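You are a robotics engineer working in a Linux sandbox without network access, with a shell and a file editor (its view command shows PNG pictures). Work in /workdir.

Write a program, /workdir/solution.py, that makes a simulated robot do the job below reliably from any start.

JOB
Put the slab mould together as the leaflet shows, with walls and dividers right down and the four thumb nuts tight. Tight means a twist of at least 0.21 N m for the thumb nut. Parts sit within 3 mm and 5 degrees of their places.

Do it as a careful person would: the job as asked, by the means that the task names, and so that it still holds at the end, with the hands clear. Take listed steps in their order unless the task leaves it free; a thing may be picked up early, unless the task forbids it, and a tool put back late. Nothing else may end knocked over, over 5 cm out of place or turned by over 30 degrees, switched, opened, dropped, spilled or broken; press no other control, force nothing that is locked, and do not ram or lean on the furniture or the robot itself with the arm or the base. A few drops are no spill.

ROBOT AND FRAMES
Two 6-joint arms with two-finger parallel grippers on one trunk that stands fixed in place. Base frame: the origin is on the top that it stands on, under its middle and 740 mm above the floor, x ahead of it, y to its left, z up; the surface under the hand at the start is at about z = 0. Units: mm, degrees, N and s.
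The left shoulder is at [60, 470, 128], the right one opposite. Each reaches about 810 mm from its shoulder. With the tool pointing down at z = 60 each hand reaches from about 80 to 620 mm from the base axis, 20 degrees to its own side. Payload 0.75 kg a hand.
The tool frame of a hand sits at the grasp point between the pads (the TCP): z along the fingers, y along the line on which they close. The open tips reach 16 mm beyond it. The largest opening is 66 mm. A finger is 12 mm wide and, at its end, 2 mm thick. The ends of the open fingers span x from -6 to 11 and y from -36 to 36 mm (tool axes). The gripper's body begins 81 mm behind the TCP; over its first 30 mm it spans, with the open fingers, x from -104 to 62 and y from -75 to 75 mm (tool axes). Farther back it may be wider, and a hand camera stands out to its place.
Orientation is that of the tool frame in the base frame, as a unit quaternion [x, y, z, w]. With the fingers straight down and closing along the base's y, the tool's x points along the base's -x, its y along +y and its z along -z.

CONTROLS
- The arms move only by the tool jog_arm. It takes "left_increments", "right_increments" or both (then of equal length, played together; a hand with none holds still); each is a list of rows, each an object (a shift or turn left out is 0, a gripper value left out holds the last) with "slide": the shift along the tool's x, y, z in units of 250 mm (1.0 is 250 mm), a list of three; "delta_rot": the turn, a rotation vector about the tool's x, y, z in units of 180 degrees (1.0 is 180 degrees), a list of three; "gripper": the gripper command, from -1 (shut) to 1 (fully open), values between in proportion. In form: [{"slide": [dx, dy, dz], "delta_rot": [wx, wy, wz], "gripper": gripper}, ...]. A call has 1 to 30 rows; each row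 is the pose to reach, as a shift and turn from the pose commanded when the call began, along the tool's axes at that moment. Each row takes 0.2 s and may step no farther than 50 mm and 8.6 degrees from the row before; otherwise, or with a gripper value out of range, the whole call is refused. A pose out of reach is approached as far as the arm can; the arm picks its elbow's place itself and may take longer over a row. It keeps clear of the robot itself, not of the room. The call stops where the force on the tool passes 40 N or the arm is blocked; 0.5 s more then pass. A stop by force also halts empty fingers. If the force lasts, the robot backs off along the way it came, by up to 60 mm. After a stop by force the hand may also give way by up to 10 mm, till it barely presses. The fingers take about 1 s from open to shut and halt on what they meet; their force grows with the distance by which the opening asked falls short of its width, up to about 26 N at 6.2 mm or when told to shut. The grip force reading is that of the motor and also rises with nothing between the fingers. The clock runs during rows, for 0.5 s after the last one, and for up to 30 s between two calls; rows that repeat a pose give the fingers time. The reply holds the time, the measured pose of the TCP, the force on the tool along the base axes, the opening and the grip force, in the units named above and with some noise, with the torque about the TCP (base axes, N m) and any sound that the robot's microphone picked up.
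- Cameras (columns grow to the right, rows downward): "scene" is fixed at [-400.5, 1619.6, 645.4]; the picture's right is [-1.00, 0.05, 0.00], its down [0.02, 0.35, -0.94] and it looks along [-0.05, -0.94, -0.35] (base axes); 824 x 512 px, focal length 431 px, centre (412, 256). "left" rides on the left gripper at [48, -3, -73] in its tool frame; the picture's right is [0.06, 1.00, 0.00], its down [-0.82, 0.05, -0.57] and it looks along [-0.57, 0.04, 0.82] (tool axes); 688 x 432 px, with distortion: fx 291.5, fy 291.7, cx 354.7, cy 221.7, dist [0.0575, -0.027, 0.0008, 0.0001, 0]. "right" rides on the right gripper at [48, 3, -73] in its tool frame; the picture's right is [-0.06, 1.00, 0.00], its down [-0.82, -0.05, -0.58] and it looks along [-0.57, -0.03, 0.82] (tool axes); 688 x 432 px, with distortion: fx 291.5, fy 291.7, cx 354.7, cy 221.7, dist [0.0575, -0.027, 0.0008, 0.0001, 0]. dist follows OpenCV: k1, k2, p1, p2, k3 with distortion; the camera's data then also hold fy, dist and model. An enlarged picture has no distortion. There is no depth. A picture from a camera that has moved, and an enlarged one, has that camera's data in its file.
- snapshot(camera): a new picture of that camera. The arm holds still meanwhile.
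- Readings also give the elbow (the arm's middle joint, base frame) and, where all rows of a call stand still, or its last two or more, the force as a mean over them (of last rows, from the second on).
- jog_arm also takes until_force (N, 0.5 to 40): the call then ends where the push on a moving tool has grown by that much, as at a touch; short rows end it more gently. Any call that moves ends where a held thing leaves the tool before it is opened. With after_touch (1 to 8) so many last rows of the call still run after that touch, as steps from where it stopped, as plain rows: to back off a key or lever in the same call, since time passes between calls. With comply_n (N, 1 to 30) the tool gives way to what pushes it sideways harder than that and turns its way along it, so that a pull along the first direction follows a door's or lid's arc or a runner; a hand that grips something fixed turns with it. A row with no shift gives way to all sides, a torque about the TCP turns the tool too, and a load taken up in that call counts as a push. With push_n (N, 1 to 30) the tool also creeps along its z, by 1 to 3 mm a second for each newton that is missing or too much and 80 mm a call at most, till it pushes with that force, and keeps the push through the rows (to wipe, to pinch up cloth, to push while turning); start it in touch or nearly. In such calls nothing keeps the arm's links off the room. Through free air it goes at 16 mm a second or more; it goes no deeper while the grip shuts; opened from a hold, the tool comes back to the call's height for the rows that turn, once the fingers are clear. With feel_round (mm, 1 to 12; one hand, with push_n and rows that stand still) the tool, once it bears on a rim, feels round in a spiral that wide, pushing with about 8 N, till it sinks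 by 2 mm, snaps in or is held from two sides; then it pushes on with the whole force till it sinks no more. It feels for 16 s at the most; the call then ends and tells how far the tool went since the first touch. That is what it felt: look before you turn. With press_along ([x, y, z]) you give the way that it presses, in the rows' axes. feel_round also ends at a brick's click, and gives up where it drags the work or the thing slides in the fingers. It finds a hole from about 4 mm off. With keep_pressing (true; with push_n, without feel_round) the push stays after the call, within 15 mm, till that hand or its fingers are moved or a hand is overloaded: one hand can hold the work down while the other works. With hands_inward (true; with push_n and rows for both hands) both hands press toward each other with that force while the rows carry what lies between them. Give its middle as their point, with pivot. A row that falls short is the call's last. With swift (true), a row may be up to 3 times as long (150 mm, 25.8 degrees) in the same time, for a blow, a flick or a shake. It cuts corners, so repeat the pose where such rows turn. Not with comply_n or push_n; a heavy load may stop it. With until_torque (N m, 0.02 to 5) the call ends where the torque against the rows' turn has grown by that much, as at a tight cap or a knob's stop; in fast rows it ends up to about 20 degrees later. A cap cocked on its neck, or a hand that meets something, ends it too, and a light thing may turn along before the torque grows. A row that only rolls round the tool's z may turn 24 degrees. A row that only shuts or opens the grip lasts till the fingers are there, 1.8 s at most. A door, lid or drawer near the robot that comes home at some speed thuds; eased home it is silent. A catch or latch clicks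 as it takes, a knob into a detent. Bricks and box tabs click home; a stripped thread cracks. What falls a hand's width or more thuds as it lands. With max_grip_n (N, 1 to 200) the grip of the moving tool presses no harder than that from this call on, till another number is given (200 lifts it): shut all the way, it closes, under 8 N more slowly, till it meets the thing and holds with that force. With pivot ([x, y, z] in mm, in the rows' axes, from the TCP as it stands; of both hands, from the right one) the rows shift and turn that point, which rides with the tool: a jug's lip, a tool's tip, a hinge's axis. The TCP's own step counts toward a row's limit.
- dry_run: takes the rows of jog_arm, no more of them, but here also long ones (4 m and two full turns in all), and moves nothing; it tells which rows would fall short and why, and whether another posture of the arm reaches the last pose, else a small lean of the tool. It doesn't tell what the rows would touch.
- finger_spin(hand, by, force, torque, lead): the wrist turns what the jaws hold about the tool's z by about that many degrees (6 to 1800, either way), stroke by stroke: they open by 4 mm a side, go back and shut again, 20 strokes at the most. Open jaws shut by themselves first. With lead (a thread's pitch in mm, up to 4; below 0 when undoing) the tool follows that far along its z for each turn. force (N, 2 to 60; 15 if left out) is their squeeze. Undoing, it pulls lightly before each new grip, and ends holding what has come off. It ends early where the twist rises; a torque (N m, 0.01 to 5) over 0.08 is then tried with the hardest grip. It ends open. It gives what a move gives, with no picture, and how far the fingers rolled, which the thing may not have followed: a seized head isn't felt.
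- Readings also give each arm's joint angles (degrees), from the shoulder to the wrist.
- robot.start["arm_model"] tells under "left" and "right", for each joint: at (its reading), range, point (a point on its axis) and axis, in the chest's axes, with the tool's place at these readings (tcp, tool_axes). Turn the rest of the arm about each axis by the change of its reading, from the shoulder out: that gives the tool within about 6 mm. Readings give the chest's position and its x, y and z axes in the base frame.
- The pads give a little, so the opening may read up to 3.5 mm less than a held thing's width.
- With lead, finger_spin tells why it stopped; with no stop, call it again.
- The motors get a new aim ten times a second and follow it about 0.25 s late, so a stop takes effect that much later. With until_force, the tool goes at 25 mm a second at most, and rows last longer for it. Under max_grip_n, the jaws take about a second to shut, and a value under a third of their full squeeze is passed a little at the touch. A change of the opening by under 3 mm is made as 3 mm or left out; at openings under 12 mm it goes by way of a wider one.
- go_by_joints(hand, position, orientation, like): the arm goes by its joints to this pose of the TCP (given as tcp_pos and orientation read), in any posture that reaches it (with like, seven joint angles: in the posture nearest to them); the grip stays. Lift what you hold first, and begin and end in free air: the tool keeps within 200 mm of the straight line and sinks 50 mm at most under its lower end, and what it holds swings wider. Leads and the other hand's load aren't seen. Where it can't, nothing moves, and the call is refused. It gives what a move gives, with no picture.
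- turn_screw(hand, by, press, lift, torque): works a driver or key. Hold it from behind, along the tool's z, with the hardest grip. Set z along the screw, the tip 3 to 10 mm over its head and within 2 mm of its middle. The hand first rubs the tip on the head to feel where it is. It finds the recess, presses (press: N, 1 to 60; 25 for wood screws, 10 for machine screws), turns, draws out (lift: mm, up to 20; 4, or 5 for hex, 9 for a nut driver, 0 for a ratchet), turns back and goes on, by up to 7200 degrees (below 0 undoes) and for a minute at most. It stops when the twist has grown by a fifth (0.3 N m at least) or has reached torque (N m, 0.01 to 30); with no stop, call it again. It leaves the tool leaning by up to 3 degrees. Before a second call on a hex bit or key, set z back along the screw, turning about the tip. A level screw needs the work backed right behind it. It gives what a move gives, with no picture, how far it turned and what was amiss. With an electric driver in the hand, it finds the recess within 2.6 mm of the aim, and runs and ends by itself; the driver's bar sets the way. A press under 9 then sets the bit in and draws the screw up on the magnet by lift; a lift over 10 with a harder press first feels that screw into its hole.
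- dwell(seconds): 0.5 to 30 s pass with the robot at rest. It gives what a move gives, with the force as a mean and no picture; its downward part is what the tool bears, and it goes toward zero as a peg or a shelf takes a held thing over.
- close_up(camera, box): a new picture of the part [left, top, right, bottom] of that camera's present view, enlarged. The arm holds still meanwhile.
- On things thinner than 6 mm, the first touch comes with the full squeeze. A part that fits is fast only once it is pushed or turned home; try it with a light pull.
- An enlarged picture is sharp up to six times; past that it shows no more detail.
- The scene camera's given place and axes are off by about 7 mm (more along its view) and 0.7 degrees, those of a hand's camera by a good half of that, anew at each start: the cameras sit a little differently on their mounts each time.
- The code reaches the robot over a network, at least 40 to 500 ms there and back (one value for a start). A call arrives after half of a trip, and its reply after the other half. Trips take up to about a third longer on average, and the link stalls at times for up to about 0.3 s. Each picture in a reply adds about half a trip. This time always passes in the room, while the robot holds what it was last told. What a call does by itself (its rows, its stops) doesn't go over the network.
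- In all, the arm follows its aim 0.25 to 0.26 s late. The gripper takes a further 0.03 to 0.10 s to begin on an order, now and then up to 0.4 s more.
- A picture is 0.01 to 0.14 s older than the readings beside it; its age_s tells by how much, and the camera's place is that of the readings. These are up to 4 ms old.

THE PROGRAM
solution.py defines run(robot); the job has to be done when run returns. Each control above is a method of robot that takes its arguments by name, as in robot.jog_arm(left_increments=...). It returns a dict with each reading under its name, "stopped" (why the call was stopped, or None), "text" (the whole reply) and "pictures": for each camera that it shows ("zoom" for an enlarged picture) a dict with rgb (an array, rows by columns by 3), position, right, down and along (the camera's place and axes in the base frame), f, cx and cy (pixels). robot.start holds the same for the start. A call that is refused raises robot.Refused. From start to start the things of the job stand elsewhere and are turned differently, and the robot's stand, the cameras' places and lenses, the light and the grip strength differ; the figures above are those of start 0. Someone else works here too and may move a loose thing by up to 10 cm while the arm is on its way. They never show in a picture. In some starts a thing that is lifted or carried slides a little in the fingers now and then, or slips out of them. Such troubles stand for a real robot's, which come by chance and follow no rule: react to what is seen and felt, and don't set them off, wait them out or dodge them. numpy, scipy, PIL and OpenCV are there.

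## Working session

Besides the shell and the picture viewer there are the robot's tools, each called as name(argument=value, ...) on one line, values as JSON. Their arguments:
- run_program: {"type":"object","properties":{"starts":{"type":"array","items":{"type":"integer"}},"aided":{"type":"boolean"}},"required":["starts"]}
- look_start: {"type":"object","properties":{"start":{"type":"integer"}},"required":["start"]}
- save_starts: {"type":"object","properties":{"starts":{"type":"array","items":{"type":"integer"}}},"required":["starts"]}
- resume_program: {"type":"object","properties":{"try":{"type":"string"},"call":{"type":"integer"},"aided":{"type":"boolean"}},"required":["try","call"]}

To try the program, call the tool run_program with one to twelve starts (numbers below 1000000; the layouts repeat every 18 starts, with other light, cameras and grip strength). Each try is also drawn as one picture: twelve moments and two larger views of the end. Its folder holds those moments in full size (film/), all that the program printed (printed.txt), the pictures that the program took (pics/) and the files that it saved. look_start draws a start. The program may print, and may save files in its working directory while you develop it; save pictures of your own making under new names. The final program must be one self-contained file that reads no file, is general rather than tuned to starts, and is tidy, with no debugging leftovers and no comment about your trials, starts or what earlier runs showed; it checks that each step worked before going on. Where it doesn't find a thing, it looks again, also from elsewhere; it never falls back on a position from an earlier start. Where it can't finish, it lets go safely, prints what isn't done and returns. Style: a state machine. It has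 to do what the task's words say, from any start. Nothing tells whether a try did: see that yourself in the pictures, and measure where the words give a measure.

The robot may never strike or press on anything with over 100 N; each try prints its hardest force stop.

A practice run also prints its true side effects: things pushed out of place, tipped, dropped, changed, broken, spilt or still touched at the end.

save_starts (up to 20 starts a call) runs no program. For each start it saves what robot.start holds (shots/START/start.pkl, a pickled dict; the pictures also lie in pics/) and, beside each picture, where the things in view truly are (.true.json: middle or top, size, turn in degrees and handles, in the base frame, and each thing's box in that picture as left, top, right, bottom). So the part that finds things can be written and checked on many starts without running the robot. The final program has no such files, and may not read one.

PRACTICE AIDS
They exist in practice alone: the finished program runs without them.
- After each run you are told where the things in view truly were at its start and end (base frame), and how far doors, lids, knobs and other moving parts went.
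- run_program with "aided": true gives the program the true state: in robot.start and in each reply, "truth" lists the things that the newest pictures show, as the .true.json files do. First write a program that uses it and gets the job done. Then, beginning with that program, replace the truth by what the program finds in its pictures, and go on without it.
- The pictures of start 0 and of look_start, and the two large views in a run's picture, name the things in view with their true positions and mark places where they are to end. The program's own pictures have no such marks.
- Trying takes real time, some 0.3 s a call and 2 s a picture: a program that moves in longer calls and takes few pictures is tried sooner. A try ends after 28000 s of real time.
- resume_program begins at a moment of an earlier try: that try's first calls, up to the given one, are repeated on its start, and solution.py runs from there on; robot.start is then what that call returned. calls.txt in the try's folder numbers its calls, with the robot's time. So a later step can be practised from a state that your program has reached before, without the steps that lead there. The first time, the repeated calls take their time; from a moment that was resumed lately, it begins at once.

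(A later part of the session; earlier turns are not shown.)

```bash
cd /workdir && cat src/d_arm.py src/e_survey.py
```

```text
# ---------------------------------------------------------------------------- the arms

FULL_OPENING = 66.0
JOINT_PLAY = np.array([0.28, 1.45, 0.95, 0.32, 0.55, 0.38])
PINCH = np.array([2.5, 0.0, 8.0])
HAND_BALLS = np.array([
    (0, 0, -5, 24), (0, 30, -45, 32), (0, -30, -45, 32), (0, 42, -98, 38), (0, -42, -98, 38),
    (45, 0, -88, 27), (-42, 0, -105, 36), (-76, 0, -108, 34), (0, 0, -145, 45), (0, 0, -200, 45)], float)


class Trouble(Exception):
    """A step did not work."""


class Lost(Trouble):
    """The pictures do not show a thing where it should be."""


class Slipped(Trouble):
    """A part has left the fingers."""


@dataclass
class Load:
    """A part in a hand, with its pose in the tool frame."""
    shape: Shape
    grip: np.ndarray


def turn_y(angle):
    c, s = np.cos(angle * DEG), np.sin(angle * DEG)
    return np.array([[c, 0, s], [0, 1, 0], [-s, 0, c]])


def turn_z(angle):
    c, s = np.cos(angle * DEG), np.sin(angle * DEG)
    return np.array([[c, -s, 0], [s, c, 0], [0, 0, 1]])


class Linkage:
    """An arm's geometry, and the errors by which its hand lies off its joint readings."""

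    # Joint offsets, shift of the foot, sag of three joints, shift and tilt of the tool.
    ERROR_SPREAD = np.array([1, .5, .4, 2.5, 1.3, 2.5, 3.5, 3.5, 1.2, .4, .4, .2, .4, .4, .6, .2, .2])

    def __init__(self, model, chest):
        used = [0, 1, 3, 4, 5, 6]
        points = np.array(model["point"])[used]
        self.limits = np.array(model["range"])[used]
        self.mirror = np.sign(model["axis"][0][2])
        self.shoulder = points[1] + np.round(chest)
        upper = points[2] - points[1]
        self.upper, self.fore = norm(upper), norm(points[4] - points[2])
        self.hand = norm(model["tcp"] - points[4])
        self.crank = angle_between(upper, Z) * np.sign(upper @ np.cross(model["axis"][1], Z)) - model["at"][1]
        self.errors = np.zeros(len(self.ERROR_SPREAD))

    def elbow(self, q):
        return self.shoulder + self.upper * (turn_z(self.mirror * q[0]) @ turn_y(q[1] + self.crank))[:, 2]

    def forward(self, q):
        """The tool pose that the robot reads at these joint angles."""
        fore = turn_z(self.mirror * q[0]) @ turn_y(q[1] + q[2])
        tool = fore @ turn_z(self.mirror * q[3]) @ turn_y(q[4]) @ turn_z(self.mirror * q[5])
        return pose(self.elbow(q) + self.fore * fore[:, 2] + self.hand * tool[:, 2], tool)

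    def wrist(self, frame):
        return frame[:3, 3] - self.hand * frame[:3, 2]

    def stretch(self, frame):
        """How far the wrist is from being out of reach."""
        return self.upper + self.fore - norm(self.wrist(frame) - self.shoulder)

    def backward(self, frame):
        way = self.wrist(frame) - self.shoulder
        cosine = (way @ way - self.upper ** 2 - self.fore ** 2) / (2 * self.upper * self.fore)
        bend = np.arccos(np.clip(cosine, -1, 1))
        lean = angle_between(way, Z) - np.arctan2(self.fore * np.sin(bend), self.upper + self.fore * np.cos(bend)) / DEG
        r = (turn_z(heading(way)) @ turn_y(lean + bend / DEG)).T @ frame[:3, :3]
        return np.array([self.mirror * heading(way), lean - self.crank, bend / DEG + self.crank,
                         self.mirror * heading(r[:, 2]), angle_between(r[:, 2], Z),
                         self.mirror * heading(r[2] * (-1, 1, 0))])

    def _bent(self, q, errors):
        slopes = np.sin(np.array([q[1] + self.crank, q[1] + q[2], q[1] + q[2] + q[4]]) * DEG)
        levers = np.cumsum((slopes * (self.upper, self.fore, self.hand))[::-1])[::-1] / 400
        result = errors[:6].copy()
        result[[1, 2, 4]] += errors[9:12] * levers
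        return result

    def true_pose(self, q, errors=None):
        errors = self.errors if errors is None else errors
        tool = pose(errors[12:15], rot([*errors[15:17], 0]))
        return pose(errors[6:9]) @ self.forward(q + self._bent(q, errors)) @ tool

    def joints(self, frame):
        """The joint readings at which the hand truly has this pose."""
        tool = pose(self.errors[12:15], rot([*self.errors[15:17], 0]))
        q = self.backward(pose(-self.errors[6:9]) @ frame @ inv(tool))
        return q - self._bent(q, self.errors)

    def allows(self, q, margin=4):
        inside = np.all((q > self.limits[:, 0] + margin) & (q < self.limits[:, 1] - margin))
        return inside and q[2] > self.crank + 6 + margin and q[4] > 8 + margin

    def strain(self, frame):
        """0 for a comfortable pose, more near the arm's limits, infinite beyond them."""
        if self.stretch(frame) < 3:
            return np.inf
        q = self.joints(frame)
        if not self.allows(q, 7):
            return np.inf
        excess = [(45 - q[2]) / 8, (35 - q[4]) / 12, (q[4] - 110) / 8, (abs(q[5]) - 150) / 12, (q[2] - 140) / 12]
        return float(np.sum(np.maximum(excess, 0) ** 2))

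    def balls(self, frame):
        """Balls (x, y, z, radius) that fill the hand and the forearm."""
        wrist, elbow = self.wrist(frame), self.elbow(self.backward(frame))
        forearm = wrist + np.linspace(0.15, 1, 6)[:, None] * (elbow - wrist)
        return np.vstack([np.c_[apply(frame, HAND_BALLS[:, :3]), HAND_BALLS[:, 3]], np.c_[forearm, np.full(6, 42)]])

    def route(self, start, goal):
        """Poses along the straight way of the joints, eased in and out."""
        a, b = self.joints(start), self.joints(goal)
        way = difference(goal, start)
        count = int(max(norm(way[:3]) / 32, norm(way[3:]) / 6, abs(b - a).max() / 12)) + 2
        share = np.linspace(0, 1, count + 1)[1:]
        return [self.true_pose(a + t * (b - a)) for t in share - 0.05 * np.sin(2 * np.pi * share)]


class Arm:
    """One arm: moves to true poses in spite of its joints' friction, and takes pictures."""

    def __init__(self, robot, side):
        self.robot, self.side, self.partner = robot, side, None
        self.links = Linkage(robot.start["arm_model"][side], robot.start["chest position"])
        self.read(robot.start)
        self.aim = self.q.copy()
        self.rest_lag = np.zeros(6)
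        picture = robot.start["pictures"][side]
        axes = np.array([picture["right"], picture["down"], picture["along"]]).T
        self.eye = inv(self.links.forward(self.q)) @ pose(picture["position"], rot(rotvec(axes)))
        self.nominal_eye, self.lens = self.eye, View(picture, self.eye)
        self.sign = np.sign(self.links.shoulder[1])
        self.park = pose((290, self.sign * 350, 230), hand_axes(-self.sign * 30))
        self.load = None

    def take(self, reply):
        self.read(reply)
        self.partner.read(reply)

    def read(self, reply):
        side = self.side
        self.q = self.links.backward(pose(reply[side + "_tcp_pos"], quat_matrix(reply[side + "_orientation"])))
        self.force = np.array(reply[side + "_contact_force"])
        self.torque = np.array(reply[side + "_wrist_torque"])
        self.opening = reply[side + "_gripper_width"]

    @property
    def pose(self):
        return self.links.true_pose(self.q)

    def resume(self, reply):
        """Takes over after the robot has changed the commanded pose by itself."""
        self.take(reply)
        self.rest_lag = np.array([0, -0.3, 0, 0, 0, 0.0])
        self.aim = self.q + self.rest_lag

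    def play(self, aims, opening=None, **options):
        """Commands these joint angles row by row; tells whether all rows were played."""
        while len(aims):
            start = inv(self.links.forward(self.aim))
            rows, last = [], np.eye(4)
            while len(aims) and len(rows) < 30:
                reached, relative = aims[0], start @ self.links.forward(aims[0])
                step = inv(last) @ relative
                rolls_only = np.array_equal(reached[:5], self.aim[:5])
                excess = max(norm(step[:3, 3]) / 46, norm(rotvec(step)) / (23 if rolls_only else 8.3))
                if excess > 1:
                    reached = self.aim + (reached - self.aim) / (int(excess) + 1.5)
                    relative = start @ self.links.forward(reached)
                else:
                    aims = aims[1:]
                rows.append({"slide": (relative[:3, 3] / 250).tolist(), "delta_rot": (rotvec(relative) / 180).tolist()})
                if opening is not None:
                    rows[-1]["gripper"] = 2 * min(opening / FULL_OPENING, 1) - 1
                self.aim, last = reached, relative
                if norm(rotvec(relative)) > 155:
                    break
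            reply = self.robot.jog_arm(**{self.side + "_increments": rows}, **options)
            self.take(reply)
            if reply["stopped"] or "out of reach" in reply["text"]:
                self.resume(reply)
                if "left the tool" in reply["text"]:
                    raise Slipped("a part slipped out of the fingers")
                return False
        return True

    def follow(self, poses, opening=None, free=True, **options):
        """Moves through true poses; each joint's aim leads by what its friction holds it back."""
        path = np.array([self.q] + [self.links.joints(frame) for frame in poses])
        lag, anchor, aims = self.aim - self.q, self.q.copy(), []
        way = np.zeros(6)
        for q in path[1:]:
            turning = abs(q - anchor) > 0.04
            way = np.where(turning, np.sign(q - anchor), way)
            anchor = np.where(turning, q, anchor)
            aims.append(q + np.where(way == 0, lag, self.rest_lag + way * JOINT_PLAY / 2))
        before = self.q
        arrived = self.play(aims, opening, **options)
        if free:
            if not arrived:
                raise Trouble(f"the {self.side} arm was stopped on its way")
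            lag = self.aim - self.q
            sliding = (way != 0) & (abs(self.q - before) > 0.5)
            self.rest_lag += sliding * (lag - way * JOINT_PLAY / 2 - self.rest_lag) / 2
        return arrived

    def line(self, *goals, step=12.0, opening=None, free=True, **options):
        """Straight moves through the goals."""
        start, poses = self.pose, []
        for goal in goals:
            if not self.links.allows(self.links.joints(goal), 1):
                raise Trouble(f"a pose is out of the {self.side} arm's reach")
            way = difference(goal, start)
            count = int(max(norm(way[:3]) / step, norm(way[3:]) / min(step / 2, 6))) + 1
            poses += [nudged(start, way * (i + 1) / count) for i in range(count)]
            start = goal
        return self.follow(poses, opening, free, **options)

    def swung(self, shift, yaw, point):
        """The hand's pose when the wrist alone shifts a point sideways and turns it about the vertical."""
        frame = self.pose
        wrist = self.links.wrist(frame)
        lever = point - wrist
        miss = np.asarray(shift)[:2] - np.cross(Z * yaw * DEG, lever)[:2]
        turn = rot([-miss[1] / lever[2] / DEG, miss[0] / lever[2] / DEG, yaw])
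        return pose(wrist - turn @ wrist, turn) @ frame

    def slopes(self, point):
        """How a tool point shifts, and the hand turns about the vertical, per degree of each joint."""
        frames = [self.links.true_pose(self.q + 0.1 * step) @ pose(point) for step in np.eye(6)]
        return 10 * np.array([difference(frame, self.pose @ pose(point))[[0, 1, 2, 5]] for frame in frames]).T

    def steer(self, goal, point, lever, within=0.3):
        """Lines a tool point up so that dip() brings it to the goal, and with it the ends of a lever.

        Small steps only make a joint stick and jump, so each correction takes a run-up from one side.
        """
        joints, run_up = [0, 1, 4, 5], np.array([0.4, 0, 0.9, 0.8])
        lag, landings = (self.rest_lag + JOINT_PLAY / 3)[joints], np.ones(4)
        scale = np.array([1, 1, 1, lever * DEG])
        for attempt in range(10):
            slopes = self.slopes(point)[:, joints] * scale[:, None]
            way = difference(goal @ pose(point), self.pose @ pose(point))[[0, 1, 2, 5]] * scale
            step = np.linalg.solve(slopes, way) * (run_up > 0)
            moving = norm(slopes, axis=0) * abs(step) > within + 0.04 * attempt
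            if not moving.any():
                break
            aims = np.tile(self.aim, (4, 1))
            aims[:, joints] = np.where(moving, self.q[joints] + step + lag, self.aim[joints])
            aims[:, joints] -= np.outer((1, 1, 0.4, 0), run_up * moving)
            self.play(list(aims))
            landings += moving
            lag += moving * ((self.aim - self.q)[joints] - lag) / (landings - 0.5)

    def before_dip(self, goal, point, height):
        """The pose from which the shoulder alone lowers a tool point by this height onto the goal."""
        q = self.links.joints(goal)
        radius = norm(apply(goal, point)[:2] - self.links.shoulder[:2])
        return self.links.true_pose(q - np.eye(6)[1] * height / radius / DEG)

    def dip(self, goal, point):
        """Lowers a tool point to the goal's level by the shoulder, which moves smoothly while the rest stays put."""
        depth = apply(self.pose, point)[2] - apply(goal, point)[2]
        end = self.aim.copy()
        end[1] = self.q[1] - depth / self.slopes(point)[2, 1] + self.rest_lag[1] + JOINT_PLAY[1] / 2
        self.play(list(np.linspace(self.aim, end, 4 + int(abs(depth) / 2))[1:]))

    def wiggle(self, point, radius, lever):
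        """Circles a point by the wrist alone and keeps up the push; the ends of a lever get their own turn."""
        turns = np.linspace(0, 4 * np.pi, 17)[1:]
        poses = [self.swung(radius * min(t / 5, 1) * np.array([np.cos(t), np.sin(t)]),
                            0.6 * radius / lever / DEG * np.sin(1.5 * t), point) for t in turns]
        self.follow([*poses, self.pose], free=False)

    def roll(self, angle, step=20.0, **options):
        """Turns the hand about its own axis, clockwise as seen from the wrist, by the last joint alone."""
        turns = np.linspace(0, angle * self.links.mirror, int(abs(angle) / step) + 2)[1:]
        return self.play([self.aim + turn * np.eye(6)[5] for turn in turns], **options)

    def relax(self):
        """Takes the strain off the joints, so that the hand neither creeps on nor leans on anything."""
        self.play([self.q + self.rest_lag])

    def grip(self, opening):
        self.play([self.aim, self.aim], opening)

    def rest(self, seconds):
        self.take(self.robot.dwell(seconds=seconds))

    def finger_cover(self, view):
        """The part of one of this hand's pictures that its own fingers cover."""
        cover = np.zeros_like(view.blind)
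        corners = [(-27, 7, -55), *FINGER[1:4], (18, 22, -32), (24, 24, -44), (24, 60, -44), (10, 60, -70)]
        for side in (1, -1):
            points = np.array([(x, side * (self.opening / 2 + y), z) for x, y, z in corners])
            cv2.fillPoly(cover, [view.project(apply(view.pose @ inv(self.eye), points)).astype(np.int32)], 1)
        return cv2.dilate(cover, np.ones((9, 9), np.uint8))

    def lens_at(self, frame):
        """What the camera would take in with the hand at this pose."""
        self.lens.pose = frame @ self.eye
        self.lens.blind = self.finger_cover(self.lens)
        return self.lens

    def look(self, points=None, most=5.0):
        """A picture, enlarged to hold just these points if any are given."""
        box = None
        if points is not None:
            pixels = self.lens_at(self.pose).project(points)
            low, high, size = np.maximum(pixels.min(0), 0), np.minimum(pixels.max(0), self.lens.size), self.lens.size
            zoom = min(most, *(size / np.maximum(high - low + 16, 1)))
            if zoom > 1.15:
                corner = np.clip((low + high - size / zoom) / 2, 0, size - size / zoom)
                box = [int(v) for v in (*corner, *(corner + size / zoom))]
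        reply = self.robot.close_up(camera=self.side, box=box) if box else self.robot.snapshot(camera=self.side)
        view = View(next(iter(reply["pictures"].values())), self.pose @ self.eye)
        view.blind = self.finger_cover(view)
        return view

    def viewpoint(self, target, yaw, elevation, distance, off_axis=20):
        """The pose from which the camera sees the target that far from its axis, clear of the fingers."""
        sight = self.eye[:3, :3] @ rot(X * off_axis) @ Z
        axes = hand_axes(yaw, 90 - elevation - angle_between(sight, Z))
        return pose(target - axes @ (distance * sight + self.eye[:3, 3]), axes)

    def balls(self, frame, load=None):
        """Balls (x, y, z, radius) that fill the arm and what it carries."""
        load = load or self.load
        if load is None:
            return self.links.balls(frame)
        x, _, z = load.shape.size / 2
        rim = [(u, 0, v) for u in np.linspace(-x, x, 7) for v in (-z, z)]
        return np.vstack([self.links.balls(frame), np.c_[apply(frame @ load.grip, rim), np.full(len(rim), 8)]])

    def blocker(self, frame):
        """The hand as something that hides things from the other camera."""
        shape = Shape("hand", (1, 1, 1))
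        half = self.opening / 2
        for side in (1, -1):
            for x0, x1, wide, z0, z1 in ((-7, 12, 8, 17, 2), (-15, 16, 17, 2, -20), (-27, 24, 32, -20, -81)):
                shape.box((x0, side * (half - 1), z0), (x1, side * (half + wide), z1))
        shape.box((-104, -75, -81), (62, 75, -240))
        return Body(frame, shape)


# ---------------------------------------------------------------------------- finding things

CONFIRMED = 0.72
STAND_SLOTS = dict(zip(PLATES, (-44.0, 7.0, 51.0, 91.0)))


def flattened(frame, height=0.0):
    return flat_pose(frame[0, 3], frame[1, 3], height, heading(frame[:3, 0]))


def stand_body(frame):
    body = Body(frame)
    body.parts = [(shape, pose((0, y, STAND_TOP + shape.size[2] / 2))) for shape, y in STAND_SLOTS.items()]
    return body


def best_place(views, probes, centre, span, yaws, step=10.0):
    """The pose on the table (with its score) at which marks on a thing meet the colours they expect.

    Each probe is a function of the picture, points at which it should be high and as many at
    which it should be low.
    """
    maps = [[cv2.GaussianBlur(feature(view.image), (0, 0), 2.5) for feature, _, _ in probes] for view in views]
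    grid = np.arange(-span, span + 1, step)
    shifts = np.array([(centre[0] + x, centre[1] + y, 0) for x in grid for y in grid])
    best = (-np.inf, None)
    for yaw in yaws:
        score = np.zeros(len(shifts))
        for view, view_maps in zip(views, maps):
            for feature_map, (_, high, low) in zip(view_maps, probes):
                pixels = view.project((shifts[:, None] + np.vstack([high, low]) @ turn_z(yaw).T).reshape(-1, 3))
                u, v = np.clip(pixels, 0, view.size - 1).astype(int).T
                values = np.where(view.shows(pixels), feature_map[v, u], np.nan).reshape(len(shifts), 2, -1)
                score += np.nan_to_num(np.tanh(values[:, 0] - values[:, 1])).mean(axis=1)
        if score.max() > best[0]:
            best = (score.max(), flat_pose(*shifts[score.argmax()], yaw))
    return best[0] / len(views) / len(probes), best[1]


def greenness(image):
    return np.clip(8 * (image[..., 1] - image[..., ::2].max(axis=2)) / (image[..., 1] + 20), 0, 2)


def orangeness(image):
    return np.clip(8 * ((image[..., 0] - image[..., 2]) / (image[..., 0] + 20) - 0.45), 0, 2)


def paleness(image):
    return 3 * np.log((image[..., 0] + 8) / (image[..., 2] + 8)).clip(-1, -0.05) + np.log(image[..., 0] + 8)


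def plate_probe(feature, shape, y):
    """Marks on the upper edge of a plate in a stand, and next to it."""
    half, top = shape.size[0] / 2, STAND_TOP + shape.size[2]
    along = np.linspace(10 - half, half - 10, 6)
    high = [(x, y, top - 6) for x in (*along, *along)] + [(s * (half - 8), y, top - 6) for s in (1, -1, 1, -1)]
    low = [(x, y + side, top + 14) for side in (-22, 22) for x in along]
    low += [(s * (half + beyond), y, top - 6) for beyond in (10, 20) for s in (1, -1)]
    return feature, np.array(high), np.array(low)


def base_probe():
    """Marks just inside and outside the edge of the base."""
    marks = [((x, s * 95), (0, s)) for x in np.linspace(-120, 120, 7) for s in (1, -1)]
    marks += [((s * 140, y), (s, 0)) for y in np.linspace(-75, 75, 5) for s in (1, -1)]
    edge, out = (np.array(column, float) for column in zip(*marks))
    level = np.full(len(edge), FLOOR)
    return paleness, np.c_[edge - 11 * out, level], np.c_[edge + 14 * out, level]


def leaflet_probe():
    """Marks on the leaning leaflet, and on the table before and beside it."""
    ys = np.linspace(-195, 195, 14)
    high = [(12, y, 16) for y in ys] + [(x, s * 198, 1.37 * x) for x in (15, 40) for s in (1, -1)]
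    low = [(-14, y, 0) for y in ys] + [(x, s * 230, 1.37 * x) for x in (15, 40) for s in (1, -1)]
    return paleness, np.array(high), np.array(low)


STAND_PROBES = [plate_probe(greenness, LONG_DIVIDER, STAND_SLOTS[LONG_DIVIDER]),
                plate_probe(orangeness, SHORT_DIVIDER, STAND_SLOTS[SHORT_DIVIDER])]


def calibrate_eye(arm, views):
    """Finds where the camera sits on its hand from the outlines of the open fingers."""
    fingers, found = Body(np.eye(4), finger_shape(FULL_OPENING)), []
    for view in views:
        frame, blind = view.pose, view.blind
        view.pose, view.blind = arm.eye, np.zeros_like(blind)
        fit = Fit([view], [fingers], {view: spread_of(arm.eye, 4, 0.4)}).run(54)
        found.append((fit.support(fingers), difference(view.pose, arm.eye)))
        view.pose, view.blind = frame, blind
    best = max(support for support, _ in found)
    arm.eye = nudged(arm.eye, np.median([step for support, step in found if support > best - 0.06], axis=0))
    return best > 0.75


class Sighting:
    """One picture of one body: where the camera was in the body's frame, and how surely."""

    def __init__(self, arm, view, body):
        self.arm, self.q, self.view, self.body, self.support = arm, arm.q.copy(), view, body, 0.0

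    def reckoned(self):
        """The view, placed where the arm's readings put it."""
        self.view.pose = self.arm.links.true_pose(self.q) @ self.arm.eye
        self.view.blind = self.arm.finger_cover(self.view)
        return self.view

    def match(self, shift, turn, reach):
        """Fits the camera to the picture; edges may slide along themselves, so it starts in several places."""
        view, body, self.support = self.view, self.body, -1
        for along in (0, 1.5, -1.5, 3, -3):
            view.pose = pose(along * shift * body.pose[:3, 0]) @ self.reckoned().pose
            trial = Fit([view], [body], {view: spread_of(view.pose, shift, turn)}).run(reach).run(14)
            support = trial.support(body, least=60)
            if support > self.support:
                fit, self.support, self.camera = trial, support, inv(body.pose) @ view.pose
            if support > 0.85:
                break
        floor = np.diag([0.35, 0.35, 0.35, 0.1, 0.1, 0.1]) ** 2
        self.weights = np.linalg.cholesky(inv(2 * fit.covariance + floor)).T

    def miss(self, errors, frame):
        return self.weights @ difference(self.arm.links.true_pose(self.q, errors) @ self.arm.eye, frame @ self.camera)


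def calibrate(sightings):
    """Finds the arms' errors and the bodies' places on the table that explain the sightings best."""
    sightings = [s for s in sightings if s.support > CONFIRMED]
    arms, bodies = (list(dict.fromkeys(getattr(s, key) for s in sightings)) for key in ("arm", "body"))
    if not sightings:
        return
    size = len(Linkage.ERROR_SPREAD)
    stiffness = np.concatenate([Linkage.ERROR_SPREAD ** -2] * len(arms) + [np.full(3, 1e-6)] * len(bodies))
    values = np.concatenate([arm.links.errors for arm in arms] +
                            [(*body.pose[:2, 3], heading(body.pose[:3, 0])) for body in bodies])
    for round_ in range(6):
        matrix, vector = np.diag(stiffness), -stiffness * values
        for sighting in sightings:
            own = np.r_[size * arms.index(sighting.arm) + np.arange(size),
                        size * len(arms) + 3 * bodies.index(sighting.body) + np.arange(3)]
            trials = values[own] + np.vstack([np.zeros(len(own)), 0.01 * np.eye(len(own))])
            misses = np.array([sighting.miss(v[:size], flat_pose(v[-3], v[-2], 0, v[-1])) for v in trials])
            slopes = (misses[1:] - misses[0]) * 100
            sighting.error = norm(misses[0])
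            trust = 1 / (1 + (sighting.error / 4) ** 2) if round_ else 1
            matrix[np.ix_(own, own)] += trust * slopes @ slopes.T
            vector[own] -= trust * slopes @ misses[0]
        values = values + np.linalg.solve(matrix, vector)
    for i, arm in enumerate(arms):
        arm.links.errors = values[size * i:size * (i + 1)]
    for body, (x, y, yaw) in zip(bodies, values[size * len(arms):].reshape(-1, 3)):
        body.pose = flat_pose(x, y, 0, yaw)
```

```bash
cd /workdir && cat src/f_room.py src/g_cell.py src/h_mould.py
```

```text
# ---------------------------------------------------------------------------- getting about

CRUISE = 92.0
MAST_RADIUS = 35.0


class Room:
    """What the arms have to keep clear of, and how they get from pose to pose."""

    def __init__(self, robot):
        self.arms = [Arm(robot, side) for side in ("left", "right")]
        self.arms[1].partner, self.arms[0].partner = self.arms
        self.leaflet = None

    def gap(self, balls, others=None):
        """How far these balls stay from the mast, the leaflet and the other balls."""
        centres = balls[:, :3]
        gaps = norm(centres[:, :2], axis=1) - MAST_RADIUS
        if self.leaflet is not None:
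            x, y, z = apply(inv(self.leaflet), centres).T
            gaps = np.minimum(gaps, np.max([0.589 * z - 0.808 * x, abs(y) - 215, z - 270], axis=0))
        if others is not None:
            apart = norm(centres[:, None] - others[:, :3], axis=2) - others[:, 3]
            gaps = np.minimum(gaps, apart.min(axis=1) - 10)
        return (gaps - balls[:, 3]).min()

    @staticmethod
    def lowest(balls):
        return (balls[:, 2] - balls[:, 3]).min()

    def aloft(self, arm, frame, load=None):
        """The pose straight above this one at which the arm clears all that stands on the table."""
        return raised(frame, max(CRUISE + 2 - self.lowest(arm.balls(frame, load)), 0))

    def way(self, arm, start, goal, others):
        """Poses that lead from start to goal clear of everything, or None."""
        margin = min(15, self.gap(arm.balls(start), others) - 3, self.gap(arm.balls(goal)) - 3)
        hump = arm.links.route(start, goal)
        hump = raised(hump[len(hump) // 2], 50)
        for stops in ([], [hump], [raised(start, 60), raised(goal, 60)], [arm.park]):
            if all(np.isfinite(arm.links.strain(stop)) for stop in stops):
                stops = [start, *stops, goal]
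                way = [frame for a, b in zip(stops, stops[1:]) for frame in arm.links.route(a, b)]
                if all(self.gap(balls, others) > margin and self.lowest(balls) > CRUISE - 4
                       for balls in map(arm.balls, way)):
                    return way
        return None

    def rise(self, arm):
        high = self.aloft(arm, arm.pose)
        if high[2, 3] > arm.pose[2, 3] + 1:
            arm.line(high)

    def travel(self, arm, goal, opening=None):
        """Up, across and down to the goal; the other arm makes room if it has to and is free."""
        end, other = self.aloft(arm, goal), arm.partner
        if not arm.links.allows(arm.links.joints(end), 1):
            raise Trouble(f"a pose is out of the {arm.side} arm's reach")
        self.rise(arm)
        start = self.aloft(arm, arm.pose)
        way = self.way(arm, start, end, other.balls(other.pose))
        if way is None and not other.load and norm(difference(other.pose, other.park)) > 30:
            self.travel(other, other.park)
            way = self.way(arm, start, end, other.balls(other.pose))
        if way is None:
            raise Trouble(f"the {arm.side} arm's way is blocked")
        arm.follow(way, opening)
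        if end[2, 3] > goal[2, 3] + 1:
            arm.line(goal)

    def viewpoints(self, arm, target, yaw, elevation, distances, off_axis, others=None):
        """The poses at these distances from which the arm can look at a point, each with its strain."""
        for distance in distances:
            frame = arm.viewpoint(target, yaw, elevation, distance, off_axis)
            strain = arm.links.strain(frame)
            if strain < 12:
                balls = arm.balls(frame)
                if self.lowest(balls) > CRUISE + 2 and self.gap(balls, others) > 25:
                    yield strain, frame

    def face(self, arm, target, yaw, elevation, distance, off_axis=20):
        """Brings the camera as near as it can to this bearing, elevation and distance from a point."""
        choices = []
        for turn, tilt, scale in itertools.product((0, 20, -20, 45, -45, 80, -80), (0, 12, -12), (1, 0.85, 1.2)):
            cost = (turn / 25) ** 2 + (tilt / 10) ** 2 + (scale != 1)
            found = self.viewpoints(arm, target, yaw + turn, elevation + tilt, [distance * scale], off_axis)
            choices += [(cost + strain, frame) for strain, frame in found]
        if not choices:
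            raise Trouble(f"the {arm.side} arm has no place to look from")
        self.travel(arm, min(choices, key=first)[1], None if arm.load else FULL_OPENING)


# ---------------------------------------------------------------------------- the first look round

def survey_base(room, arm, base, sightings):
    """Looks at the base from three sides, and calibrates the arm's camera and joints by it."""
    side, middle = arm.sign, np.array([270, 20 * arm.sign, FLOOR])
    own = []
    for yaw, elevation, distance in ((-65, 58, 370), (-25, 66, 300), (-110, 56, 310), (-70, 42, 320), (-45, 50, 380)):
        room.face(arm, middle, side * yaw, elevation, distance, off_axis=16)
        own.append(Sighting(arm, arm.look(), base))
        if len(own) <= 3:
            if len(own) in (1, 3):
                arm.eye = arm.nominal_eye
                calibrate_eye(arm, [sighting.view for sighting in own])
        if not any(sighting.support > CONFIRMED for sighting in sightings + own[:-1]):
            base.pose = best_place([s.reckoned() for s in own], [base_probe()], (270, 30), 170, range(0, 180, 5))[1]
        middle = apply(base.pose, Z * FLOOR)
        own[-1].match(12, 4, 60)
        calibrate(sightings + own)
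        if len(own) >= 3:
            for sighting in own:
                sighting.match(4, 1, 24)
            if sum(sighting.support > CONFIRMED for sighting in own) >= 3:
                sightings += own
                return own
    raise Trouble(f"the {arm.side} hand does not see the base")


def survey_stand(room, arm, sightings):
    """Finds the stand on the arm's side and takes it into the calibration."""
    side, own = arm.sign, []
    middle, facing = np.array([300, 300 * side, 40]), 90 + 90 * side
    stand = stand_body(np.eye(4))
    for yaw, elevation, distance in ((10, 75, 350), (100, 58, 290), (50, 66, 260), (-50, 66, 280), (150, 60, 320)):
        room.face(arm, middle, side * yaw, elevation, distance, off_axis=16)
        own.append(Sighting(arm, arm.look(), stand))
        views = [sighting.reckoned() for sighting in own]
        coarse = best_place(views, STAND_PROBES, (300, 300 * side), 190, facing + np.arange(-40, 41, 5))[1]
        stand.pose = best_place(views, STAND_PROBES, coarse[:2, 3], 24, heading(coarse[:3, 0]) + np.arange(-4, 5), 3)[1]
        middle = apply(stand.pose, (0, 10, 40))
        if len(own) >= 3:
            for sighting in own:
                sighting.match(8, 2, 40)
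            if sum(sighting.support > CONFIRMED for sighting in own) >= 2:
                sightings += own
                return stand
    raise Trouble(f"the {arm.side} hand does not see its stand")


def survey(room):
    """Calibrates both arms; gives the pose of the base and of each arm's stand."""
    base, sightings = Body(np.eye(4), BASE), []
    for arm in room.arms:
        room.travel(arm, arm.park, FULL_OPENING)
    stands, views = {}, []
    for arm in room.arms:
        own = survey_base(room, arm, base, sightings)
        views = [sighting.reckoned() for sighting in sightings if sighting.body is base]
        room.leaflet = best_place(views, [leaflet_probe()], base.pose[:2, 3] + (250, 0), 130, range(-12, 13, 4))[1]
        stands[arm] = survey_stand(room, arm, sightings)
        calibrate(sightings)
    for sighting in sightings:
        sighting.match(2, 0.5, 14)
    calibrate(sightings)
    return base.pose, {arm: stand.pose for arm, stand in stands.items()}


def search_for(room, arm, body, probes):
    """Looks round, from several sides, for a thing that somebody has moved."""
    old, views = body.pose, []
    for yaw, elevation, distance in ((-50, 68, 360), (-100, 58, 340), (0, 62, 340), (60, 64, 320)):
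        room.face(arm, old[:3, 3] + 30 * Z, arm.sign * yaw, elevation, distance, off_axis=16)
        views.append(arm.look())
        coarse = best_place(views, probes, old[:2, 3], 140, heading(old[:3, 0]) + np.arange(-45, 46, 5))[1]
        body.pose = best_place(views, probes, coarse[:2, 3], 24, heading(coarse[:3, 0]) + np.arange(-4, 5), 3)[1]
        fit = Fit(views, [body], {body: standing(body.pose, 6, 2)}).run(24)
        if fit.support(body, least=60) > CONFIRMED:
            return flattened(body.pose)
    raise Trouble("a thing that was moved cannot be found")


class Stand:
    """A stand and the plates that are still in it."""

    def __init__(self, frame):
        self.body = stand_body(frame)

    def pose_of(self, shape):
        return self.body.pose @ dict(self.body.parts)[shape]

    def holds(self, shape):
        return shape in dict(self.body.parts)

    def give(self, shape):
        self.body.parts = [part for part in self.body.parts if part[0] is not shape]

    def locate(self, view, shape, slack):
        """The pose of a plate as this view shows it."""
        body, old = self.body, self.body.pose
        reach = np.clip(view.span(self.pose_of(shape)[:3, 3], slack), 12, 70)
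        Fit([view], [body], {body: standing(old, slack / 3, slack / 8)}).run(reach)
        plate, rest = Body(self.pose_of(shape), shape), Body(body.pose)
        rest.parts = [part for part in body.parts if part[0] is not shape]
        spread = spread_of(plate.pose, (1.5, 0.5, 0.3), (0.5, 0.2, 0.3), axes=plate.pose[:3, :3])
        if Fit([view], [plate], {plate: spread}, [rest]).run(12).support(plate, least=25) < CONFIRMED - 0.1:
            body.pose = old
            raise Lost(f"the {shape.name} is not where it was")
        body.pose = flattened(body.pose)
        return plate.pose

    def take_back(self, shape):
        self.body.parts = [part for part in stand_body(None).parts if part[0] is shape or self.holds(part[0])]

    def search(self, room, arm):
        probes = [probe for shape, probe in zip((LONG_DIVIDER, SHORT_DIVIDER), STAND_PROBES) if self.holds(shape)]
        self.body.pose = search_for(room, arm, self.body, probes)


# ---------------------------------------------------------------------------- the mould

@dataclass(eq=False)
class Slot:
    """A part's place in the mould's frame; entries are the levels at which its foot meets something."""
    shape: Shape
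    pose: np.ndarray
    entries: tuple
    half_span: float

    def ends(self, frame=None):
        """The two points of the part's foot that have to find their grooves or studs."""
        foot = [(s * self.half_span, 0, -self.shape.size[2] / 2) for s in (-1, 1)]
        return apply(self.pose if frame is None else frame, foot)


def slot_pair(shape, x, y, yaw, entries, half_span):
    height = FLOOR + shape.size[2] / 2
    return [Slot(shape, flat_pose(s * x, s * y, height, yaw + 90 - 90 * s), entries, half_span) for s in (1, -1)]


PLATE_STEPS = (slot_pair(SIDE_WALL, 0, 75.7, 180, (STUD_TOP,), 119.4),
               slot_pair(END_WALL, 103.7, 0, 90, (WALL_TOP,), 71),
               slot_pair(LONG_DIVIDER, 0, 23, 0, (WALL_TOP,), 101),
               slot_pair(SHORT_DIVIDER, 33, 0, 90, (STUD_TOP, WALL_TOP), 71))
NUT_SLOTS = [Slot(NUT, pose((x, y, WALL_TOP + 9)), (STUD_TOP,), 0) for x, y, _ in STUDS]
HALF_TURN = flat_pose(0, 0, 0, 180)


class MouldMoved(Lost):
    """The mould is not where it was."""


class Mould:
    """The base and the parts on it; their poses are kept in the base's own frame."""

    def __init__(self, frame):
        self.pose, self.base, self.parts = frame, Body(np.eye(4), BASE), {}

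    @property
    def bodies(self):
        return [self.base, *self.parts.values()]

    def target(self, slot):
        """Where a part has to go, given how the walls that take it really stand."""
        ends = slot.ends()
        for end in ends:
            for other, body in self.parts.items():
                local = apply(inv(other.pose), end + 45 * Z)
                if other.shape in (SIDE_WALL, END_WALL) and other is not slot and all(abs(local) < other.shape.size / 2):
                    end[:2] = apply(body.pose, local)[:2]
        if not slot.half_span:
            return slot.pose
        return flat_pose(*ends.mean(axis=0)[:2], slot.pose[2, 3], heading(ends[1] - ends[0]))

    def register(self, view, blockers=(), slack=9.0):
        """Takes a view into the mould's frame by the mould's edges; the mould's own pose follows."""
        reckoned, best = view.pose, (0, None)
        for reach in (slack, 3 * slack):
            view.pose = inv(self.pose) @ reckoned
            spread = spread_of(view.pose, (reach / 3, reach / 3, 1), (0.3, 0.3, reach / 9), about=np.zeros(3))
            fit = Fit([view], self.bodies, {view: spread + spread_of(view.pose, 1, 0.2)}, blockers)
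            fit.run(min(view.span(np.zeros(3), reach), 70))
            best = max(best, (fit.support(*self.bodies, least=40), view.pose), key=first)
            if best[0] > 0.8:
                break
        if best[0] < CONFIRMED - 0.1:
            view.pose = reckoned
            raise MouldMoved("the mould is not where it was")
        view.pose = best[1]
        seen = reckoned @ inv(view.pose)
        if norm(difference(seen, self.pose)[[0, 1, 5]] * (1, 1, 2.5)) > 5:
            self.pose = flattened(seen)

    def search(self, room, arm):
        whole = Body(self.pose)
        whole.parts = [(body.parts[0][0], body.pose) for body in self.bodies]
        self.pose = search_for(room, arm, whole, [base_probe()])

    def measure(self, views, part, spread, reach, blockers=()):
        """Fits a part to views that are in the mould's frame; gives the share of its edges they confirm."""
        others = [body for body in self.bodies if body is not part]
        expected = part.pose
        reach = min(max(view.span(expected[:3, 3], reach) for view in views), 80)
        Fit(views, [part], {part: spread}, [*others, *blockers]).run(max(reach, 8))
        free = {view: spread_of(view.pose, 1.5, 0.3) for view in views}
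        free.update({body: spread_of(body.pose, (0.3, 0.3, 0.03), (0.1, 0.1, 0.15)) for body in others[1:]})
        seats = {body: body.seat for body in others[1:]}
        fit = Fit(views, [*others, part], {**free, part: spread}, blockers, {**seats, part: expected})
        return fit.refine((2.0, 1.5, 1.0)).support(part)

    def add(self, slot, part):
        """Takes a part as seated, as near to its measured pose as the play of its fit allows."""
        yaw = heading(part.pose[:3, 0])
        if slot.half_span:
            yaw += 0.7 * wrap(heading(slot.pose[:3, 0]) - yaw, 180)
        shift = np.clip(part.pose[:2, 3] - slot.pose[:2, 3], -1, 1) / 2
        part.pose = part.seat = flat_pose(*slot.pose[:2, 3] + shift, slot.pose[2, 3], yaw)
        self.parts[slot] = part


def watch_poses(room, holder, mould, slot, hands):
    """Two poses, well apart, from which the other hand sees a slot past the holder's hand."""
    watcher = holder.partner
    others = np.vstack([holder.balls(hand) for hand in hands])
    entry = slot.entries[0]
    marks = [(x + dx, y + dy, z) for x, y, _ in slot.ends() for dx in (-14, 14) for dy in (-14, 14)
             for z in (entry - 45, entry - 10, entry + 5, entry + 30)]
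    marks = apply(mould.pose, marks)
    blockers = [holder.blocker(hand) for hand in hands]
    distances = (270, 320, 370) if slot.half_span else (210, 280)
    middle, choices = marks.mean(axis=0), []
    for yaw, elevation in itertools.product(range(0, 360, 15), (32, 42, 52)):
        options = []
        for off_axis in (13, 21):
            for strain, frame in room.viewpoints(watcher, middle, yaw, elevation, distances, off_axis, others):
                lens = watcher.lens_at(frame)
                seen = lens.shows(lens.project(marks), 8) & ~hidden(marks, lens.pose[:3, 3], blockers)
                sight = middle - lens.pose[:3, 3]
                cost = 0.3 * strain + 14 * (1 - seen.mean()) + norm(sight) / 130
                options.append((cost, sight, watcher.links.joints(frame), frame))
        choices += sorted(options, key=first)[:1]
    if not choices:
        raise Trouble(f"the {watcher.side} hand has no place to watch from")

    def pair_cost(pair):
        costs, sights, joints, _ = zip(*pair)
        return sum(costs) + (max(65 - angle_between(*sights), 0) / 15) ** 2 + abs(joints[0] - joints[1]).max() / 150

    pairs = sorted(itertools.combinations_with_replacement(sorted(choices, key=first), 2), key=pair_cost)
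    for (*_, near), (*_, far) in pairs[:40]:
        way = room.way(watcher, near, far, others)
        if way and len(way) < 30 and room.way(watcher, far, near, others):
            return [near, far]
    return [min(choices, key=first)[3]] * 2


def plate_grips(shape):
    """The ways to pinch a plate at the middle of its upper edge, each with its cost."""
    for yaw, pitch in itertools.product((0, 180), (0, 10, -10, 20, -18, 32)):
        axes = hand_axes(yaw, pitch)
        pinch = turn_z(yaw) @ (pitch / 10, 0, shape.size[2] / 2 - (13 if pitch < 25 else 9))
        yield (pitch / 14) ** 2, inv(pose(pinch - axes @ PINCH, axes))


def reach_cost(room, arm, frame, load):
    """How hard it is for an arm to hold a load at this pose of the load, and high above it."""
    hand = frame @ inv(load.grip)
    cost = arm.links.strain(hand)
    if np.isfinite(cost):
        cost += arm.links.strain(room.aloft(arm, hand, load))
        cost += max(15 - room.gap(arm.links.balls(hand)), 0) ** 2 / 10
    return cost


def plan_plate(room, arm, source, slot, mould):
    """The cheapest (cost, load, turn of the plate in its slot) for taking a plate from source to slot."""
    plans = [(np.inf, None, None)]
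    for cost, grip in plate_grips(slot.shape):
        load = Load(slot.shape, grip)
        cost += reach_cost(room, arm, source, load)
        for turn in (np.eye(4),) if slot.shape in (SIDE_WALL, END_WALL) else (np.eye(4), HALF_TURN):
            plans.append((cost + reach_cost(room, arm, mould.pose @ slot.pose @ turn, load), load, turn))
    return min(plans, key=first)


def stud_cost(arm, stud):
    return max(norm(stud[:2] - arm.links.shoulder[:2]) - 535, 0) ** 2 / 100


def awkwardness(room, frame):
    """How badly the base lies for the arms: 0 if its studs and slots are easy to reach."""
    studs = apply(frame, STUDS)
    left, right = (np.array([stud_cost(arm, stud) for stud in studs]) for arm in room.arms)
    reach = right.sum() + np.sort(left - right)[:2].sum()
    mast = np.sum(np.maximum(150 - norm(studs[:, :2], axis=1), 0) ** 2) / 200
    middle = sum(max(norm(frame[:2, 3] - arm.links.shoulder[:2]) - 570, 0) ** 2 / 200 for arm in room.arms)
    return reach + mast + middle


def dragged(frame, stud, shift):
    """Where the base comes to lie when it is dragged by one stud."""
    for _ in range(4):
        lever = frame[:3, :3] @ (stud * (1, 1, 0))
        turn = np.cross(lever, shift / 4) / (lever @ lever + 90 ** 2)
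        frame = nudged(frame, np.r_[shift / 4 - np.cross(turn, lever), turn / DEG])
    return frame


def plan_drag(room, frame, origin, obstacles):
    """The (arm, stud, shift) that brings the base best within reach, or None if it lies well enough."""
    best = (awkwardness(room, frame) - 2.5, None)
    outline = np.array([(x, y, 0) for x in np.linspace(-140, 140, 9) for y in np.linspace(-95, 95, 7)])

    def crowding(place):
        points = apply(place, outline)
        gaps = [norm(points[:, :2], axis=1) - 66]
        gaps += [norm(np.maximum(abs(apply(inv(at), points)[:, :2]) - half, 0), axis=1) for at, half in obstacles]
        return np.array([gap.min() for gap in gaps])

    least_gaps = np.minimum(crowding(frame) - 1, 15)
    for stud, length, way in itertools.product(STUDS, (15, 25, 35, 45, 55), range(0, 360, 20)):
        shift = turn_z(way) @ X * length
        after, start = dragged(frame, stud, shift), apply(frame, stud)
        moved = difference(after, origin)
        cost = awkwardness(room, after) + length / 30
        if cost < best[0] and norm(moved[:3]) < 41 and abs(moved[5]) < 18 and np.all(crowding(after) >= least_gaps):
            arm = min(room.arms, key=lambda arm: norm(start[:2] - arm.links.shoulder[:2]))
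            if stud_cost(arm, start) + stud_cost(arm, start + shift) < 2 and norm(start[:2]) > 110:
                best = (cost, (arm, stud, shift))
    return best[1]
```

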